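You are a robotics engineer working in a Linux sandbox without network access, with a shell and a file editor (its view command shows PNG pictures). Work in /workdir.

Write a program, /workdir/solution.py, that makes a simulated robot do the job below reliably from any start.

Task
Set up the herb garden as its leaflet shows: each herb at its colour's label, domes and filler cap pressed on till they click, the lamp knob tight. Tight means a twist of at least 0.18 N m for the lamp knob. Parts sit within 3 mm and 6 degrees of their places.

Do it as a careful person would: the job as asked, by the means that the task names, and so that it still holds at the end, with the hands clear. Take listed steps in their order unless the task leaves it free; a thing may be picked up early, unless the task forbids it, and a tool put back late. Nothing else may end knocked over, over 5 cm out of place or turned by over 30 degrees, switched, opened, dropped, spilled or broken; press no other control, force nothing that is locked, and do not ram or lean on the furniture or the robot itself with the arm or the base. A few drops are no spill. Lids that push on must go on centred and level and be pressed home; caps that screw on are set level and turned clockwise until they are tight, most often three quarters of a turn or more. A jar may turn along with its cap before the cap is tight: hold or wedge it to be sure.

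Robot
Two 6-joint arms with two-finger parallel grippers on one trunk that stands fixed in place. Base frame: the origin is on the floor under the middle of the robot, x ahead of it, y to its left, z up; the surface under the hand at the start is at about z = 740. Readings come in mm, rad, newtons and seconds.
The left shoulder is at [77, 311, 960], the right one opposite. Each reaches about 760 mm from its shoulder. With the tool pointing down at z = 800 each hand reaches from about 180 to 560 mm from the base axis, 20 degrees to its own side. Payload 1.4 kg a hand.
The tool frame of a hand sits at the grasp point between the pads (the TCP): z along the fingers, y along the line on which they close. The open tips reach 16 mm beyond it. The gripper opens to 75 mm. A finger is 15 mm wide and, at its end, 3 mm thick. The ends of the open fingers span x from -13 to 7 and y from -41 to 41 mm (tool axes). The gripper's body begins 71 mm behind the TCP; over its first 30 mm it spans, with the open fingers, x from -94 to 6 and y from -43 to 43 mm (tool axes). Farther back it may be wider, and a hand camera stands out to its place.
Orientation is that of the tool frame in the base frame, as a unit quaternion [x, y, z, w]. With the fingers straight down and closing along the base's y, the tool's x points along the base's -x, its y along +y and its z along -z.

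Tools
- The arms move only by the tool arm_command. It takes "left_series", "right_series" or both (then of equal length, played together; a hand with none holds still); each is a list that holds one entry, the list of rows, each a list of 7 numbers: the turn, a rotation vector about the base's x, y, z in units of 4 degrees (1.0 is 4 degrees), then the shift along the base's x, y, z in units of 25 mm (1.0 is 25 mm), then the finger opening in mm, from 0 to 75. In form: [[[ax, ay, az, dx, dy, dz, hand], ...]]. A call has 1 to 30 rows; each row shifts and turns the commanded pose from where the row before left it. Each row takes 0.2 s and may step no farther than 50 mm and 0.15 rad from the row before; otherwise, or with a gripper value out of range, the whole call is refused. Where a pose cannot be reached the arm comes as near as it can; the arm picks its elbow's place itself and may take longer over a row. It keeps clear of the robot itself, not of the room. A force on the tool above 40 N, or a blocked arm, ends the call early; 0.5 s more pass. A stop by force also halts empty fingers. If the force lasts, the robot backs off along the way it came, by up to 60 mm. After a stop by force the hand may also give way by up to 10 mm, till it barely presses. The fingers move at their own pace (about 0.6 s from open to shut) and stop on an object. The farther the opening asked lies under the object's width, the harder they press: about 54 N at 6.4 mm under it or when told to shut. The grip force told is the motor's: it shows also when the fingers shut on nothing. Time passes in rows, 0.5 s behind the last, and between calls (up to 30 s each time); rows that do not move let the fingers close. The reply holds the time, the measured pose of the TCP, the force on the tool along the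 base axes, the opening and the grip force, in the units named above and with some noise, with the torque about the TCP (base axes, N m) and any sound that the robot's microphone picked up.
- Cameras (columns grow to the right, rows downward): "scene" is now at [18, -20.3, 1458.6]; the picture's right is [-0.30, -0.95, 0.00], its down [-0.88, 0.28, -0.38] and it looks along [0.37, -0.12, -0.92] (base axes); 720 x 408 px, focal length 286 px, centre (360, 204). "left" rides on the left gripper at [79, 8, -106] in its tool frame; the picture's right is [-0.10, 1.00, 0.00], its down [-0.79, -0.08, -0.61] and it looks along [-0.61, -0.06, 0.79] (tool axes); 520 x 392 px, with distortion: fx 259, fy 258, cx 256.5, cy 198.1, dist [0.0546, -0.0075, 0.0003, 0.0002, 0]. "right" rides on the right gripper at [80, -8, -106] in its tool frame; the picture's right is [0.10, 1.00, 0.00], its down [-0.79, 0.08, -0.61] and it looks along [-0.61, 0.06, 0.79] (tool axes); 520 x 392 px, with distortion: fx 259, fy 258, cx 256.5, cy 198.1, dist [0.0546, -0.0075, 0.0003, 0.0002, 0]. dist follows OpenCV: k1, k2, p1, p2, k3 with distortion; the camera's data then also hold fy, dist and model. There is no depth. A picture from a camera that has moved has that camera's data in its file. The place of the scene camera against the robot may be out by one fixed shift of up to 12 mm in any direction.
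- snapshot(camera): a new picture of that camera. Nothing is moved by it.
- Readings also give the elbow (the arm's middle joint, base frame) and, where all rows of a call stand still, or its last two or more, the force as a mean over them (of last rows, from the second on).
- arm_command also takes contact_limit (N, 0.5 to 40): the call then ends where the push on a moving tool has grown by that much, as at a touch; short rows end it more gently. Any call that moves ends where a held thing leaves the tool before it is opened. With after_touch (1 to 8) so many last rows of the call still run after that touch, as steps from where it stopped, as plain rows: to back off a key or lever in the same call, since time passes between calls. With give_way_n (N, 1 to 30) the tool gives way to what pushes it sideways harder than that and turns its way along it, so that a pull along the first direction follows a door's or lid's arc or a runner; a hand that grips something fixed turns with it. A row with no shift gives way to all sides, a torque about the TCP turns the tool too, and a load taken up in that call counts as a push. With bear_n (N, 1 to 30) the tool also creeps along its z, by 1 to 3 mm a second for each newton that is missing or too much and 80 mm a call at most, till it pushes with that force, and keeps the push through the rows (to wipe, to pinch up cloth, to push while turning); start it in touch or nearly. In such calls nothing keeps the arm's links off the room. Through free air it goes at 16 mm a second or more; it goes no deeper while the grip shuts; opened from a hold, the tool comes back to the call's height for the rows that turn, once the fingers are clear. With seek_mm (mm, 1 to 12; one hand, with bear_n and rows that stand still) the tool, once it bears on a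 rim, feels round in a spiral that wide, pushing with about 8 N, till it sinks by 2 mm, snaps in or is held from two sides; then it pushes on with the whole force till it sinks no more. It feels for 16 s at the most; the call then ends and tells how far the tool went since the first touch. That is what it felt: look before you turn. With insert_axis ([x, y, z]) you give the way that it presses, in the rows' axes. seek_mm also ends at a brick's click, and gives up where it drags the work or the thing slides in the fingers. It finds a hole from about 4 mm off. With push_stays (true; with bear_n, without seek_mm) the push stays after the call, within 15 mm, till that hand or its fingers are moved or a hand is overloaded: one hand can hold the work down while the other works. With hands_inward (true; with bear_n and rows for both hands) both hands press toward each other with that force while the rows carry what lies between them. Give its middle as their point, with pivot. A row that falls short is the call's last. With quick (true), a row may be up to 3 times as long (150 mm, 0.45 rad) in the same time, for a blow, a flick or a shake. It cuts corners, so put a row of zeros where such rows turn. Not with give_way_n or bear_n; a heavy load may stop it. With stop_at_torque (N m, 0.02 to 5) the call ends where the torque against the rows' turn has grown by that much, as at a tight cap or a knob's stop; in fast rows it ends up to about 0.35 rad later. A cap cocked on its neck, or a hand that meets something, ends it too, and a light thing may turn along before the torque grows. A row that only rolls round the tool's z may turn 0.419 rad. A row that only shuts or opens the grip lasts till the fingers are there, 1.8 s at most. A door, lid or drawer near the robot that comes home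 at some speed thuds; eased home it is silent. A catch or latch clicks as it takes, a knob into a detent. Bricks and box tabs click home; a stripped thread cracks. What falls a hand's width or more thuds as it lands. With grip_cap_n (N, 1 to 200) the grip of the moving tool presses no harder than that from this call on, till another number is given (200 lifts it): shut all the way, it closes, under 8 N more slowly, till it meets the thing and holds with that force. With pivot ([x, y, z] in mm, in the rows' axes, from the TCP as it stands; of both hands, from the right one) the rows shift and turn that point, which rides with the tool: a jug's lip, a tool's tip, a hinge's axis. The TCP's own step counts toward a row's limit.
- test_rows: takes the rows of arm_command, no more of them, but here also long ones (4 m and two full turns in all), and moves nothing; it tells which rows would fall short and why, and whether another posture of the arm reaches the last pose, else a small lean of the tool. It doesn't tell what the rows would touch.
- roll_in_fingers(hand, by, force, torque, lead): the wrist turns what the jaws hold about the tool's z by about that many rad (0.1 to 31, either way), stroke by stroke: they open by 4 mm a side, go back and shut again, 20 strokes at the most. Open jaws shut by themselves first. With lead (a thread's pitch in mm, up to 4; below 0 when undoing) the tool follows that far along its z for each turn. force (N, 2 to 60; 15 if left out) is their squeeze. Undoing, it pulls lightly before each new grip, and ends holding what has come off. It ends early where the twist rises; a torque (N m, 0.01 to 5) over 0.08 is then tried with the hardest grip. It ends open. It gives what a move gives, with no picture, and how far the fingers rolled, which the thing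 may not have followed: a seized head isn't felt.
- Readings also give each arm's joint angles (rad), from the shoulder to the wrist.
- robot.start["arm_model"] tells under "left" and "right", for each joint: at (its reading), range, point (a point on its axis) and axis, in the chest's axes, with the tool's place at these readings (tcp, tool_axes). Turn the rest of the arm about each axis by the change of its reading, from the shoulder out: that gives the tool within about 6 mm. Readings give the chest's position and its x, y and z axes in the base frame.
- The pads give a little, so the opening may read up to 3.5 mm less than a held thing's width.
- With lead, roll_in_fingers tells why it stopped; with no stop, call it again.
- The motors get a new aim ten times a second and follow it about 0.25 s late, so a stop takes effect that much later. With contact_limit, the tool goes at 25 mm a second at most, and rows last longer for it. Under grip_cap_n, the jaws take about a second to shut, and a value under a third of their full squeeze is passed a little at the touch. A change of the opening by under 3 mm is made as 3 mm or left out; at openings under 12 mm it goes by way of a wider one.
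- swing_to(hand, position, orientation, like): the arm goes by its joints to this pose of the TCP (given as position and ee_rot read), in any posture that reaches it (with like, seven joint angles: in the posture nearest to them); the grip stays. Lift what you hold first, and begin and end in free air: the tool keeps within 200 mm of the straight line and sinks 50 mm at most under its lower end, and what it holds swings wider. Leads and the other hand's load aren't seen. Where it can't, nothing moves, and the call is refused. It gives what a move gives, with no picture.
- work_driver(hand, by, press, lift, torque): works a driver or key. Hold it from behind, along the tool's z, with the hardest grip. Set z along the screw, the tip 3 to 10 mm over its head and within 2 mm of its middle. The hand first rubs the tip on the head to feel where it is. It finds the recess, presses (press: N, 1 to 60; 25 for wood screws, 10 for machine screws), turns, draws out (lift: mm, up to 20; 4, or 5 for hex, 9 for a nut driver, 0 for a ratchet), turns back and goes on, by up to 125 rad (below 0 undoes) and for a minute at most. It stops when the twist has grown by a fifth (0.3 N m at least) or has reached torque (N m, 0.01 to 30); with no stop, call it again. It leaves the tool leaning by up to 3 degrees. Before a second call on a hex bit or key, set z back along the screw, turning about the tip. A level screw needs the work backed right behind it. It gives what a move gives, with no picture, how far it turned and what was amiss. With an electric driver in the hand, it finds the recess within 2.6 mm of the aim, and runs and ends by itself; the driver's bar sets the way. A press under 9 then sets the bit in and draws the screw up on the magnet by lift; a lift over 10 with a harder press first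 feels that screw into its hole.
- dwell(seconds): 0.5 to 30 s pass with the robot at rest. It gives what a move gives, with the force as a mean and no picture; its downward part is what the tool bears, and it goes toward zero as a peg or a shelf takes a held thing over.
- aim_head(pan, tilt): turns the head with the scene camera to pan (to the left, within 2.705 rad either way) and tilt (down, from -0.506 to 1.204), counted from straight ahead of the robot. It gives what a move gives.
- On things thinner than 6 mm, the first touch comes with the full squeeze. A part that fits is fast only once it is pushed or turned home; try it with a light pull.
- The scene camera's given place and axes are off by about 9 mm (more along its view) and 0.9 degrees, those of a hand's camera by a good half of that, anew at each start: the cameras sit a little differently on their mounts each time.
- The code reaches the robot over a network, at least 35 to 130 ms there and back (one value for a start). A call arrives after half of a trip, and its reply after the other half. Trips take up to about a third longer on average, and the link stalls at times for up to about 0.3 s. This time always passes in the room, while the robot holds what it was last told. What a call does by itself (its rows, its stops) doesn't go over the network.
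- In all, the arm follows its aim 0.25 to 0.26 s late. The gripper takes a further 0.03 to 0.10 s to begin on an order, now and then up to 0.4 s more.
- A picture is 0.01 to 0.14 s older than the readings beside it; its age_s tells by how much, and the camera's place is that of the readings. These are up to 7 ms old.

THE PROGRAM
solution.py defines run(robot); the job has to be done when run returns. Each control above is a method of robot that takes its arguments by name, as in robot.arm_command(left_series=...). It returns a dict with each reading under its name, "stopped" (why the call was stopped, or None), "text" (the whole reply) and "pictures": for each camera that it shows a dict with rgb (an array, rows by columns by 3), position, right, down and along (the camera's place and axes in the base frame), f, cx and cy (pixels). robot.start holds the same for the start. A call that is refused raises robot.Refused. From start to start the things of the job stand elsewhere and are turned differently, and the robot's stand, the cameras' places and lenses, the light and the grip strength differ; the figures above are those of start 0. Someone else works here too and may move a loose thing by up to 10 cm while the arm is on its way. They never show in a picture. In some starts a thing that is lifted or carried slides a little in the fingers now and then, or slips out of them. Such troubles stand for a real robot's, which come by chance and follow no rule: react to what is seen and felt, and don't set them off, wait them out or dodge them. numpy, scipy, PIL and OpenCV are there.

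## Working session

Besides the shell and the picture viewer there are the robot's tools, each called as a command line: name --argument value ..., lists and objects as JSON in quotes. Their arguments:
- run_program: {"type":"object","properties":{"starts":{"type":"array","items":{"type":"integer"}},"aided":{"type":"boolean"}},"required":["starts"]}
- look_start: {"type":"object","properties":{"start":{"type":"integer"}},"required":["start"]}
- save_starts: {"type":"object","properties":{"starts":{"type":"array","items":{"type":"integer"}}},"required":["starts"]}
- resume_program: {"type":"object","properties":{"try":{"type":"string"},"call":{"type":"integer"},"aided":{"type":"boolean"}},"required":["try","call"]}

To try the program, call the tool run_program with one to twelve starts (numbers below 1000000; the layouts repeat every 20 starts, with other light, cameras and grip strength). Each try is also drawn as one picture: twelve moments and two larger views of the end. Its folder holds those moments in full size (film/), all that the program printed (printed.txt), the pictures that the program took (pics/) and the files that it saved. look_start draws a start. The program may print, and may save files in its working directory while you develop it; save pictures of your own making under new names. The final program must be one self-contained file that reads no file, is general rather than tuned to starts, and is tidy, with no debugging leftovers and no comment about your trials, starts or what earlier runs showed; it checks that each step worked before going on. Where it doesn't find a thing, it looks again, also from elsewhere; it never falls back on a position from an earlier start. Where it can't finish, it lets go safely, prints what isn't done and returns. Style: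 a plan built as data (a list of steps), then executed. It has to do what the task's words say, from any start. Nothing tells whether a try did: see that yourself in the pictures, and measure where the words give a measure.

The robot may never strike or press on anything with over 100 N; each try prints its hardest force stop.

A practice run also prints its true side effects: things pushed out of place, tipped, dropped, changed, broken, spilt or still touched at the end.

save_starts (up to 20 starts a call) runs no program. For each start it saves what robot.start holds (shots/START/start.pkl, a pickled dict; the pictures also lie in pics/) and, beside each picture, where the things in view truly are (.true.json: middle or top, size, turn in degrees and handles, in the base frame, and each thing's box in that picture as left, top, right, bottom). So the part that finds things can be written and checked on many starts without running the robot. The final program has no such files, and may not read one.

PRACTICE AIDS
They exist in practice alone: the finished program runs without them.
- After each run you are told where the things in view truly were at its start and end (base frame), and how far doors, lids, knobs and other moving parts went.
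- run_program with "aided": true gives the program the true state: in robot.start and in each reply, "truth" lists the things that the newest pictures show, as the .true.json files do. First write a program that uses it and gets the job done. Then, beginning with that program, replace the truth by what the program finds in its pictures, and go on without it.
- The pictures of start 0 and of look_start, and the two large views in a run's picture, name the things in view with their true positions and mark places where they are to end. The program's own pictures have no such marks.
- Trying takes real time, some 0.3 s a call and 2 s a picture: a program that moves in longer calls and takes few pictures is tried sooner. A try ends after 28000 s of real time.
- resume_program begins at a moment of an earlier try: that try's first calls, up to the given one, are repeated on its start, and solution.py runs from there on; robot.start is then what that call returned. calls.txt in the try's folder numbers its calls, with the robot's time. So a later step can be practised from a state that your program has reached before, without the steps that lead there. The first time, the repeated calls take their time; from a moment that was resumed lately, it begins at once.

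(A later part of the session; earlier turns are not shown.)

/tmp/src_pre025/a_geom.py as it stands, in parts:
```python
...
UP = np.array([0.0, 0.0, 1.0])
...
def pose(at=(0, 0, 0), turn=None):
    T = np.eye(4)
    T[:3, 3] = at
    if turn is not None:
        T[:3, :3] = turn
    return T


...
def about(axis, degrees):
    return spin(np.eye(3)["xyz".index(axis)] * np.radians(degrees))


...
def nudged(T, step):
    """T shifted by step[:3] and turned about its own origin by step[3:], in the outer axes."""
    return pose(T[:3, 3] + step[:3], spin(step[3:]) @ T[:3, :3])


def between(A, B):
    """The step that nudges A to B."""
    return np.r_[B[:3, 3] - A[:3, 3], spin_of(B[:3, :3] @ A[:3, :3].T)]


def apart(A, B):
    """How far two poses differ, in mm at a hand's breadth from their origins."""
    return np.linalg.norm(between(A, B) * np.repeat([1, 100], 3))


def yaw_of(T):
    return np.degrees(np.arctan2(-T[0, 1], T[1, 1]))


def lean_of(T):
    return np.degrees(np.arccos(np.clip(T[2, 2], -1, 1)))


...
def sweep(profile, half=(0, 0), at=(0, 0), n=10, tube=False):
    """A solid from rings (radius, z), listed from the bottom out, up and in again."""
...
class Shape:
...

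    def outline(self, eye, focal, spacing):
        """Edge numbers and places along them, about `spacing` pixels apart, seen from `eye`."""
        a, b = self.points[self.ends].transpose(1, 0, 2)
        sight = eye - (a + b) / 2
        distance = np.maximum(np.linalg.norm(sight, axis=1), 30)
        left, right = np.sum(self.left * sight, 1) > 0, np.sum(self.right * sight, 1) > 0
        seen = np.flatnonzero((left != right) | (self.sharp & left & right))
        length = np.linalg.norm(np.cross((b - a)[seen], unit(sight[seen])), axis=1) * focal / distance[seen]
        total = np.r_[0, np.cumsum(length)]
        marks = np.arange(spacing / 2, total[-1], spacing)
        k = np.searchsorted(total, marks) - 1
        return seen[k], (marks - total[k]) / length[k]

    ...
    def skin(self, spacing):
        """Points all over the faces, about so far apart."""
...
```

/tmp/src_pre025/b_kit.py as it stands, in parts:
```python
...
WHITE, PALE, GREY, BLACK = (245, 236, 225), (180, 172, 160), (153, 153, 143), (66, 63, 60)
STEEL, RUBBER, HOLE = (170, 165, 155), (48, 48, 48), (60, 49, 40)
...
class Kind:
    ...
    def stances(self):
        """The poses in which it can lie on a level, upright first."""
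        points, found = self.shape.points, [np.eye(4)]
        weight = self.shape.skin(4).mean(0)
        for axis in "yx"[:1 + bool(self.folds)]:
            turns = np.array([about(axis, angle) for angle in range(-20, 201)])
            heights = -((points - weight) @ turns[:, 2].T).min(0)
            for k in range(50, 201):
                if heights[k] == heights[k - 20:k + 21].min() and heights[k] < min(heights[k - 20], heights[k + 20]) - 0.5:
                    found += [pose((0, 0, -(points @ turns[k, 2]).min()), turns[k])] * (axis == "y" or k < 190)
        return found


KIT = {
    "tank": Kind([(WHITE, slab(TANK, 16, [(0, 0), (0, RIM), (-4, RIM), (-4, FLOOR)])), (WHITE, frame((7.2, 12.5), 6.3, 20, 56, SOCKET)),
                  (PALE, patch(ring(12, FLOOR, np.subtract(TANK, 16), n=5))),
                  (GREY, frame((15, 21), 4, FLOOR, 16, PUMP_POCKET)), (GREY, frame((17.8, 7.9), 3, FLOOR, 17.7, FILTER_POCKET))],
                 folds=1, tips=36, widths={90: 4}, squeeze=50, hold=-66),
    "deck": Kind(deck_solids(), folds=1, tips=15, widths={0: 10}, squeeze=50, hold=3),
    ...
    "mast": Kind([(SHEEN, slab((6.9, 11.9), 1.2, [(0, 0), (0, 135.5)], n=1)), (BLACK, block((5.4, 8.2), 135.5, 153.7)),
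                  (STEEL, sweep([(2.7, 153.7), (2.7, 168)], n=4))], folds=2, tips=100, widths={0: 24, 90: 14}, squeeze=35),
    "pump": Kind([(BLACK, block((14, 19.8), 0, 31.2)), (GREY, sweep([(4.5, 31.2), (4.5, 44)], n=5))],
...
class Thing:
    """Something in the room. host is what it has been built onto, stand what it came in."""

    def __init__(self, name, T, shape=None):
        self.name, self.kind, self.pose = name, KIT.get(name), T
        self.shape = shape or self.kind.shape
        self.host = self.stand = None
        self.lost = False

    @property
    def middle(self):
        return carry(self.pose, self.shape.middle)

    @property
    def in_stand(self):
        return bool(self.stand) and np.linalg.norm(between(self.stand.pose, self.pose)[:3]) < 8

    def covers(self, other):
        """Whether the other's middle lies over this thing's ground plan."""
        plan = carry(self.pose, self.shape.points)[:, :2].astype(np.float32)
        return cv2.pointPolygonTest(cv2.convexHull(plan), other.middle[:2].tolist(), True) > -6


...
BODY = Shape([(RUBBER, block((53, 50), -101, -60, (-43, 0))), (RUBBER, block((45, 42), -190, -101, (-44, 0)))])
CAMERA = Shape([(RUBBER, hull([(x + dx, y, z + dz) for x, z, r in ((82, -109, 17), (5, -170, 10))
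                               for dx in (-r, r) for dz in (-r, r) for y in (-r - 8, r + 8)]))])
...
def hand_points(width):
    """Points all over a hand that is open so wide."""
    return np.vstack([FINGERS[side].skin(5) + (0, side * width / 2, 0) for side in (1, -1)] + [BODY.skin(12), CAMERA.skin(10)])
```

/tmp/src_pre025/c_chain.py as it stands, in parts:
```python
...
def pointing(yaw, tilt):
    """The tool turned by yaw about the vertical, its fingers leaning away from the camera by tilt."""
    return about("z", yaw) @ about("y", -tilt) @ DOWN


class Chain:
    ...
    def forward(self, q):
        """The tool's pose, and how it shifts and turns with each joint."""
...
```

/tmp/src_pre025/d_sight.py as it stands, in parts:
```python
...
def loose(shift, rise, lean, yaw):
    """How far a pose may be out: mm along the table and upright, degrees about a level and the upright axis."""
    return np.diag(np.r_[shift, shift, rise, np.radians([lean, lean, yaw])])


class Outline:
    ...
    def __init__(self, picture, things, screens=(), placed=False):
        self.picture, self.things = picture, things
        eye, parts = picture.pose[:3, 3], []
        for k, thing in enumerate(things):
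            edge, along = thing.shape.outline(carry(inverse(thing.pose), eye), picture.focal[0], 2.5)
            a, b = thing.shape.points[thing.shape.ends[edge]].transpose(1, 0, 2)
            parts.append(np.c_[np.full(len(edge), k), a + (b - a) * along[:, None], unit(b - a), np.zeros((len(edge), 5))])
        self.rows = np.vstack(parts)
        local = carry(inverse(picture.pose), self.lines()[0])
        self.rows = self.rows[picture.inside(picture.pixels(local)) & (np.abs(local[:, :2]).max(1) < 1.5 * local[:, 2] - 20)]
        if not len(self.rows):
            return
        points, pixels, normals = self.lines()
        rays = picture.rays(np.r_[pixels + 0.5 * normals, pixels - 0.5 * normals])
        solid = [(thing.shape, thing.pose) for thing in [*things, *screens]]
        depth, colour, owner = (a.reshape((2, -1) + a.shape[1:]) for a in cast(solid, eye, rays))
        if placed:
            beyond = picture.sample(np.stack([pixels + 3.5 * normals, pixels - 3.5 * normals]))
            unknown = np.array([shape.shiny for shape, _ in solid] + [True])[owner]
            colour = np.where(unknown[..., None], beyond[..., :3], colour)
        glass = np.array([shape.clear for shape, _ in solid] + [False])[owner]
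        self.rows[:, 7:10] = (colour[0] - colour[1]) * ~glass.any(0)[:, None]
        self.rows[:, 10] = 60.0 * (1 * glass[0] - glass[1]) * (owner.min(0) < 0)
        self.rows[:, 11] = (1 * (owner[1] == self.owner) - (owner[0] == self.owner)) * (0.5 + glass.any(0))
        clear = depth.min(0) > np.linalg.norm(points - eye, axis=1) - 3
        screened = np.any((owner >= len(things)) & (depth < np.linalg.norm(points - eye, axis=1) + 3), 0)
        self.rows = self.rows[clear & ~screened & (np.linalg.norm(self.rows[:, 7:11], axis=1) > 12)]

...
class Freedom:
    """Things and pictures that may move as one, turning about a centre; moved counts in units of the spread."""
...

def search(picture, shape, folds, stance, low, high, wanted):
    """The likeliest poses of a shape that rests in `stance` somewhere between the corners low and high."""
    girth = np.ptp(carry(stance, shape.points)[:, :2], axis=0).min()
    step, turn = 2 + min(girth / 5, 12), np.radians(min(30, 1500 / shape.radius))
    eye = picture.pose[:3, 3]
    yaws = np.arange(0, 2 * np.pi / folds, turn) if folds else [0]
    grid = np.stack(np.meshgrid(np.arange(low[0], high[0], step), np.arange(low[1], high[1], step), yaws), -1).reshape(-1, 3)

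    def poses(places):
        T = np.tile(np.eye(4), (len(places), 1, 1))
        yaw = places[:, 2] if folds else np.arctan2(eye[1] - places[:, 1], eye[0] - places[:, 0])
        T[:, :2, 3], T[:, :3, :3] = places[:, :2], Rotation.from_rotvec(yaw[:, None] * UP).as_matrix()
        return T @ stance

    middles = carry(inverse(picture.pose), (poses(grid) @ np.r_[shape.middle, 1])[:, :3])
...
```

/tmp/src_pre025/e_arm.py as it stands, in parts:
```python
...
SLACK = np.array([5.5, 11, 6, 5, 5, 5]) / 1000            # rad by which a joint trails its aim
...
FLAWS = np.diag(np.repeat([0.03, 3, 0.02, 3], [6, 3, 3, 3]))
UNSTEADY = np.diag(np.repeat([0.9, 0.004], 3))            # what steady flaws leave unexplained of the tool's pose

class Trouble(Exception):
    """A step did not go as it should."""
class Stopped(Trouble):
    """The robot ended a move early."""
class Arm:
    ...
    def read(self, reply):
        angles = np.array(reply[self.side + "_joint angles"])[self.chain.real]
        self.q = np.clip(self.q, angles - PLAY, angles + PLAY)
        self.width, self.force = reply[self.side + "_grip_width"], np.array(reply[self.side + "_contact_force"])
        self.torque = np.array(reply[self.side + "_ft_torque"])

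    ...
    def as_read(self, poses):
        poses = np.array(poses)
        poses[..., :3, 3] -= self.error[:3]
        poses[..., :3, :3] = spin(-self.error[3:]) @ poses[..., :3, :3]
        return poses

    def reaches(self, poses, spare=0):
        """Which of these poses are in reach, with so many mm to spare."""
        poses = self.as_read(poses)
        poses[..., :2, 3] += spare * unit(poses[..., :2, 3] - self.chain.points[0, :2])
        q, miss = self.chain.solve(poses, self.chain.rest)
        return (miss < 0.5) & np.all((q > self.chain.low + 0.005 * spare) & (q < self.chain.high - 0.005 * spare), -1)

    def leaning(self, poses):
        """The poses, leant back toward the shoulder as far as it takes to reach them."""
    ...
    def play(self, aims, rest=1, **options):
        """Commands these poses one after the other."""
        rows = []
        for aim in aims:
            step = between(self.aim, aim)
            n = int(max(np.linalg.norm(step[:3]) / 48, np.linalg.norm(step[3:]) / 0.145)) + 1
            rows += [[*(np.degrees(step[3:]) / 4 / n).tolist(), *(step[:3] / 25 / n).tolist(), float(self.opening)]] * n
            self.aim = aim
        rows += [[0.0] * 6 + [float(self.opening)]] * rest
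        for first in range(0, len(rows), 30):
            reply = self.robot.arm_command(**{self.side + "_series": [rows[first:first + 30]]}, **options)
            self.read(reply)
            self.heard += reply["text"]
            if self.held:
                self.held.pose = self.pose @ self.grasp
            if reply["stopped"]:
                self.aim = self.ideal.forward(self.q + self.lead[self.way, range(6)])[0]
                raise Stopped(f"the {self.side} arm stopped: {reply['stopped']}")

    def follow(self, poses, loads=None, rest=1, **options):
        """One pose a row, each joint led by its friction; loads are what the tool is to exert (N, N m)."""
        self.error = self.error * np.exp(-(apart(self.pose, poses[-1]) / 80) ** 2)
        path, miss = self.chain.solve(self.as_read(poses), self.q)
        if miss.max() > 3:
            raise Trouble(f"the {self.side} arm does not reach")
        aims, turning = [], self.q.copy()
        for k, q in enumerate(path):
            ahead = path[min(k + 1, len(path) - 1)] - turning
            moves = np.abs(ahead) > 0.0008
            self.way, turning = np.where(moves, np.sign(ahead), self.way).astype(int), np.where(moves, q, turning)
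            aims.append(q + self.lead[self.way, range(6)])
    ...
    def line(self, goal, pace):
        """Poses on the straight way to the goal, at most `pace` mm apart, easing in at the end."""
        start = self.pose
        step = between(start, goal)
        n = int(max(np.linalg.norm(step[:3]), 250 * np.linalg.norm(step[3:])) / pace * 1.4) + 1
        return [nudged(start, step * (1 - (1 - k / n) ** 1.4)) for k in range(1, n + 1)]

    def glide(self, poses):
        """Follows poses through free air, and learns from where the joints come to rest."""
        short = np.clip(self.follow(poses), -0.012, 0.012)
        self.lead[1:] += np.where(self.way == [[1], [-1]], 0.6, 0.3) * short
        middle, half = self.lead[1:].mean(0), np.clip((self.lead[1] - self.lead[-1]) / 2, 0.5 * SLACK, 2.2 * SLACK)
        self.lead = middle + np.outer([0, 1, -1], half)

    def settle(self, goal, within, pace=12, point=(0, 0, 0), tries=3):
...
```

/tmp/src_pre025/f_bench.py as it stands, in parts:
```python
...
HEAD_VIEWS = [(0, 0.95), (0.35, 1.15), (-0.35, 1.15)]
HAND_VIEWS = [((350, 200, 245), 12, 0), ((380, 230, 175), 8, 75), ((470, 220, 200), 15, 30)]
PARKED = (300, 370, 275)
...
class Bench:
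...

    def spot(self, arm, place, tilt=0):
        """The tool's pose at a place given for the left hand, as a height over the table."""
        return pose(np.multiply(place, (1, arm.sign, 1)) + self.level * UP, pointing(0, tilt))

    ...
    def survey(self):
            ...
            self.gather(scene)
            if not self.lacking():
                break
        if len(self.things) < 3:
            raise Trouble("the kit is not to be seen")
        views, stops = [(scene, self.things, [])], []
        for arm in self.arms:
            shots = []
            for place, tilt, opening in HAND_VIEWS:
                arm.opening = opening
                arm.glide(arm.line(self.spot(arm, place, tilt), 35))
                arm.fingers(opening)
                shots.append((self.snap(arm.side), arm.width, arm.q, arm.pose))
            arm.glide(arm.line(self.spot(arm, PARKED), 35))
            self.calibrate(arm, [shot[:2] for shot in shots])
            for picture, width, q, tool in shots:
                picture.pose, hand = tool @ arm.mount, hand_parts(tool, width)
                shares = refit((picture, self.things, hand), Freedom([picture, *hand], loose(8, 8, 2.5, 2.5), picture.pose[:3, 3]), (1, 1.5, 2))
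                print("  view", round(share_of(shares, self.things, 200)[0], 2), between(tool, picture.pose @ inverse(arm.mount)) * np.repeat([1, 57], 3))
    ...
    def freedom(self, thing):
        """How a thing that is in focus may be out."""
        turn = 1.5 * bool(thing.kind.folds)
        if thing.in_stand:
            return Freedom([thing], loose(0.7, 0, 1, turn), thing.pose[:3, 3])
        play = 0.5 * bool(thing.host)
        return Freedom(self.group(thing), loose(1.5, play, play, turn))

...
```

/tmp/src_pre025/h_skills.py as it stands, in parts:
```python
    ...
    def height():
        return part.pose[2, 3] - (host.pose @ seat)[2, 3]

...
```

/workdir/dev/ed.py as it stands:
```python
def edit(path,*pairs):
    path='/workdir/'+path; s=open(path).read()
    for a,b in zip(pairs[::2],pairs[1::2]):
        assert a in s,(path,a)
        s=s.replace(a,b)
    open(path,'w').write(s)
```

```bash
cd /workdir/dev; python3 - <<'E'
from ed import edit
S='src/'
edit(S+'a_geom.py','''def apart(A, B):''','''def blend(A, B, share):
    """A pose so far on the way from A to B, never turning through the back."""
    a, b = (pose(T[:3, 3], about("z", -yaw_of(T)) @ T[:3, :3]) for T in (A, B))
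    yaw = np.radians(yaw_of(A) + share * (yaw_of(B) - yaw_of(A)))
    return nudged(nudged(a, share * between(a, b)), np.r_[0, 0, 0, yaw * UP])


def apart(A, B):''')
s=open('/workdir/src/b_kit.py').read(); old=s[s.index('        points, found = self.shape.points, [np.eye(4)]'):s.index('KIT = {')]
edit(S+'b_kit.py','(STEEL, sweep([(2.7, 153.7)','(BLACK, sweep([(2.7, 153.7)',
'''+ [BODY.skin(12), CAMERA.skin(10)])''','''+ [BODY.skin(6), CAMERA.skin(8)])''',
'''    def covers(self, other):''','''    @property
    def upright(self):
        return lean_of(self.pose) < 20

    def covers(self, other):''',old,'''        def height(turn):
            return self.shape.skin(4).mean(0) @ turn[2] + self.shape.depth(turn)

        turns = [min((about(axis, angle) for angle in range(70, 111)), key=height) for axis in "yx"[:1 + bool(self.folds)]]
        return [np.eye(4)] + [pose(self.shape.depth(turn) * UP, turn) for turn in turns + [about("y", 180)] if height(turn) < 35]


''')
edit(S+'a_geom.py','''    def outline(self, eye, focal, spacing):
        """Edge numbers''','''    def depth(self, turn):
        """How far it reaches below its origin when turned so."""
        return -(self.points @ turn[2, :3]).min()

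    def outline(self, eye, focal, spacing):
        """Edge numbers''')
edit(S+'d_sight.py','clear = depth.min(0) >','clear = depth.max(0) >',
'''def search(picture, shape, folds, stance, low, high, wanted):
    """The likeliest poses of a shape that rests in `stance` somewhere between the corners low and high."""''',
'''def search(picture, shape, folds, stance, low, high, wanted, ground=None):
    """The likeliest poses of a shape that rests in `stance` somewhere between the corners low and high.
    ground tells how much higher it would rest at each of some poses."""''',
'''        return T @ stance
''','''        T = T @ stance
        T[:, 2, 3] += ground(T) if ground else 0
        return T
''')
edit(S+'e_arm.py','''UNSTEADY = ''','''BULK = np.array([(82, 0, -109, 1), (0, 0, -190, 1)])      # camera and wrist, which keep off the robot's trunk
UNSTEADY = ''',
'''        poses = self.as_read(poses)
        poses[..., :2, 3] += spare''','''        poses = self.as_read(poses)
        bulk = poses @ BULK.T
        free = np.all((bulk[..., 0, :] > 195) | (np.abs(bulk[..., 1, :]) > 230), -1)
        poses[..., :2, 3] += spare''',
'''        return (miss < 0.5) & np.all''','''        return free & (miss < 0.5) & np.all''',
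'''            if self.held:
                self.held.pose = self.pose @ self.grasp
            if reply["stopped"]:
                self.aim = self.ideal.forward(self.q + self.lead[self.way, range(6)])[0]
                raise Stopped(f"the {self.side} arm stopped: {reply['stopped']}")
''','''            if reply["stopped"]:
                self.aim = self.ideal.forward(self.q + self.lead[self.way, range(6)])[0]
            if self.held:
                self.keep(reply["stopped"] or "")
            if reply["stopped"]:
                raise Stopped(f"the {self.side} arm stopped: {reply['stopped']}")

    def keep(self, stop):
        """Carries the held thing along, unless it has slipped out."""
        thing = self.held
        thing.pose = self.pose @ self.grasp
        if "left the tool" in stop or self.width < min(thing.kind.widths.values()) - 6:
            self.held, thing.lost = None, True
            raise Trouble(f"the {thing.name} has slipped out of the fingers")
''',
'''        short = np.clip(self.follow(poses), -0.012, 0.012)
        self.lead[1:] += np.where(self.way == [[1], [-1]], 0.6, 0.3) * short
        middle, half = self.lead[1:].mean(0), np.clip((self.lead[1] - self.lead[-1]) / 2, 0.5 * SLACK, 2.2 * SLACK)
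        self.lead = middle + np.outer([0, 1, -1], half)
''','''        short = self.follow(poses)
        if np.abs(short).max() < 0.04:
            self.lead[1:] += np.where(self.way == [[1], [-1]], 0.6, 0.3) * np.clip(short, -0.012, 0.012)
            half = np.clip((self.lead[1] - self.lead[-1]) / 2, 0.5 * SLACK, 2.2 * SLACK)
            self.lead = np.clip(self.lead[1:].mean(0), -0.018, 0.018) + np.outer([0, 1, -1], half)
''')
edit(S+'f_bench.py','''HAND_VIEWS = [((350, 200, 245), 12, 0), ((380, 230, 175), 8, 75), ((470, 220, 200), 15, 30)]''',
'''HAND_VIEWS = [((350, 200, 245), 0, 12, 0), ((380, 230, 175), 0, 8, 75), ((470, 220, 200), 0, 15, 30), ((420, 190, 190), -65, 10, 50)]''',
'''    def spot(self, arm, place, tilt=0):
        """The tool's pose at a place given for the left hand, as a height over the table."""
        return pose(np.multiply(place, (1, arm.sign, 1)) + self.level * UP, pointing(0, tilt))''',
'''    def spot(self, arm, place, yaw=0, tilt=0):
        """The tool's pose at a place given for the left hand, as a height over the table."""
        return pose(np.multiply(place, (1, arm.sign, 1)) + self.level * UP, pointing(yaw * arm.sign, tilt))''',
'''            for place, tilt, opening in HAND_VIEWS:
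                arm.opening = opening
                arm.glide(arm.line(self.spot(arm, place, tilt), 35))''','''            for place, yaw, tilt, opening in HAND_VIEWS:
                arm.opening = opening
                arm.glide(arm.leaning(arm.line(self.spot(arm, place, yaw, tilt), 35)))''',
'''        turn = 1.5 * bool(thing.kind.folds)
        if thing.in_stand:
            return Freedom([thing], loose(0.7, 0, 1, turn), thing.pose[:3, 3])
        play = 0.5 * bool(thing.host)''','''        turn = 1.5 * bool(thing.kind.folds or not thing.upright)
        if thing.in_stand:
            return Freedom([thing], loose(0.5, 0, 0.3, turn), thing.pose[:3, 3])
        play = 0.5 * bool(thing.host or abs(thing.pose[2, 3] - self.level) > 1)''')
E
python3 - <<'E'
import sys; sys.path[:0]=['/workdir/src']
from f_bench import *
np.set_printoptions(precision=1,suppress=True,linewidth=200)
print(len(hand_points(40)))
for n,k in KIT.items():
    if k.count: print(n,[(round(lean_of(T)),float(round(T[2,3],1))) for T in k.stances()], len(k.shape.skin(8)))
E
cd ../runs; grep -h "draw_tank" 024_start{1,16,14,5,4}/log.txt | cut -c1-60 | awk '{printf "%s %s %s %s; ", $4,$5,$6,$7} END{print ""}'; grep -h -A12 "STEP 22" 024_start{1,16}/log.txt | grep pushed | cut -c1-120;  ../dev/st.sh 024_start5 2 12 200
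```

```text
3596
tank [(0, 0.0)] 1679
deck [(0, 0.0), (180, 29.0)] 885
lamp [(0, 0.0), (180, 26.8)] 474
mast [(0, 0.0), (90, 6.9), (90, 11.9)] 165
pump [(0, 0.0), (90, 14.0), (90, 19.8), (180, 44.0)] 108
filter [(0, 0.0), (90, 17.0), (90, 7.0), (180, 34.0)] 66
basket [(0, 0.0), (77, 11.8), (180, 47.6)] 161
basil [(0, 0.0), (85, 9.2), (180, 56.0)] 83
dill [(0, 0.0), (85, 9.2), (180, 56.0)] 83
thyme [(0, 0.0), (85, 9.2), (180, 56.0)] 83
chive [(0, 0.0), (85, 9.2), (180, 56.0)] 83
cap [(0, 0.0), (90, 13.0), (180, 20.5)] 55
knob [(0, 0.0), (90, 12.2), (180, 16.0)] 34
dome [(0, 0.0), (92, 23.0), (180, 35.8)] 138
l tcp[492 -24 829]; l tcp[492 -36 799]; l tcp[427 -29 798]; l tcp[358 -30 797]; l tcp[333 -31 797]; l tcp[330 -32 798]; l tcp[330 -32 833]; l tcp[497 -37 837]; l tcp[497 -37 803]; l tcp[427 -33 803]; l tcp[359 -33 802]; l tcp[336 -34 803]; l tcp[339 -36 834]; l tcp[499 -25 840]; l tcp[497 -31 801]; l tcp[422 -32 802]; l tcp[355 -32 802]; l tcp[334 -34 802]; l tcp[330 -35 827]; l tcp[494 -28 824]; l tcp[497 -36 804]; l tcp[437 -32 802]; l tcp[378 -34 802]; l tcp[342 -34 802]; l tcp[339 -33 803]; l tcp[339 -32 803]; l tcp[339 -32 804]; l tcp[339 -33 804]; l tcp[339 -33 805]; l tcp[338 -31 831]; l tcp[497 -24 832]; l tcp[495 -36 799]; l tcp[432 -35 798]; l tcp[366 -39 798]; l tcp[336 -39 799]; l tcp[332 -36 828]; 
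P    pushed 162.2799173091275 8.924285528598668 8.392428552859867 [142.1  -6.5   0.    0.    0.   -0.6]
P    pushed 142.17454926773155 6.628021296842003 9.055230682544067 [119.   -5.6   0.    0.    0.   -0.8]
P    pushed 119.05690075146148 -1.3816308378860025 8.917067598755468 [87.  -4.1  0.   0.   0.  -0.9]
P    pushed 87.01766964247155 -3.677962651262709 8.549271333629196 [52.4 -2.8  0.   0.   0.  -1. ]
P    pushed 52.36467422229454 13.172605371004833 9.86653187072968 [35.  -1.5  0.   0.   0.  -1. ]
P    pushed 156.70190081534957 13.473307400974708 8.84733074009747 [141.    0.9   0.    0.    0.   -0.9]
P    pushed 140.96566556346804 -4.631097754242618 8.38422096467321 [105.6   0.6   0.    0.    0.   -0.7]
P    pushed 105.63366399224685 -1.6673061001179894 8.217490354661411 [72.7  0.6  0.   0.   0.  -0.6]
P    pushed 72.68094300317573 -4.487246322239144 7.768765722437497 [37.1  0.3  0.   0.   0.  -0.6]
== STEP 2 call 85 filter into the tank
88 146s take l tcp[502 181 820] fix[-7.3 -5.7 2.9 -3.6 1.5 1.1] w29.9 | filter 0.85/72 d[2.8 1.9 1.8] E:fil[2.5 2.1 0]
92 150s take l tcp[508 191 783] fix[0 0 0 0 0 0] w29.9 | filter 0.00/0 d[0 0 0] E:fil[2.5 2.1 0]
94 152s take l tcp[510 190 783] fix[0 0 0 0 0 0] w29.9 | filter 0.00/0 d[0 0 0] E:fil[2.5 2.1 0]
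96 154s take l tcp[510 190 783] fix[0 0 0 0 0 0] w13.3 | filter 0.00/0 d[0 0 0] E:fil[2.5 3.1 0]
99 164s insert l tcp[405 -55 819] fix[4 7.7 2.1 4 -0.1 -1.2] w13.3 | tank 0.81/1279 d[-0.2 -0.5 0] | filter 0.31/69 SLID[-4.4 -0.1 2.5 0.6 -10.6 -0.1] rel[7.9 -12.5 34.7][-16.4 -5 177.8] E:fil[-0.3 0.
102 167s insert l tcp[399 -62 805] fix[-1.4 0.6 1.1 -1.2 0.1 0.1] w13.3 | tank 0.48/1231 d[-1.4 0.2 0.4] | filter 0.70/62 rel[-4.1 -22.5 19.5][1.1 1.1 179.8] E:fil[3.7 0 1.5]
105 170s insert l tcp[412 -71 803] fix[0 0 0 0 0 0] w13.3 | tank 0.00/0 d[0 0 0] | filter 0.00/0 rel[11 -31.5 17.1][3.5 -2.5 -179.9] E:fil[6.8 -5 3.1]
108 174s insert l tcp[414 -73 801] fix[0 0 0 0 0 -0] w13.3 | tank 0.00/0 d[0 0 0] | filter 0.00/0 rel[13.5 -34.3 15][-3.9 3.9 179.5] E:fil[8.2 -4.5 4.9]
P filter into the tank: the left hand does not get to the tank
110 180s put_down<clear_hands l tcp[474 67 854] fix[-9.9 -4 -3.1 -0.7 -0.5 -0.6] w13.3 | filter 0.74/62 rel[71.5 107 68.8][-2.5 2.4 178.9] E:fil[0.2 1.8 -1.2]
  STOP 111 stopped in row 25 (left hand): the force on the tool passed its limit at 40 N (the readings are from after the stop); the commanded pose is now the measured one
```

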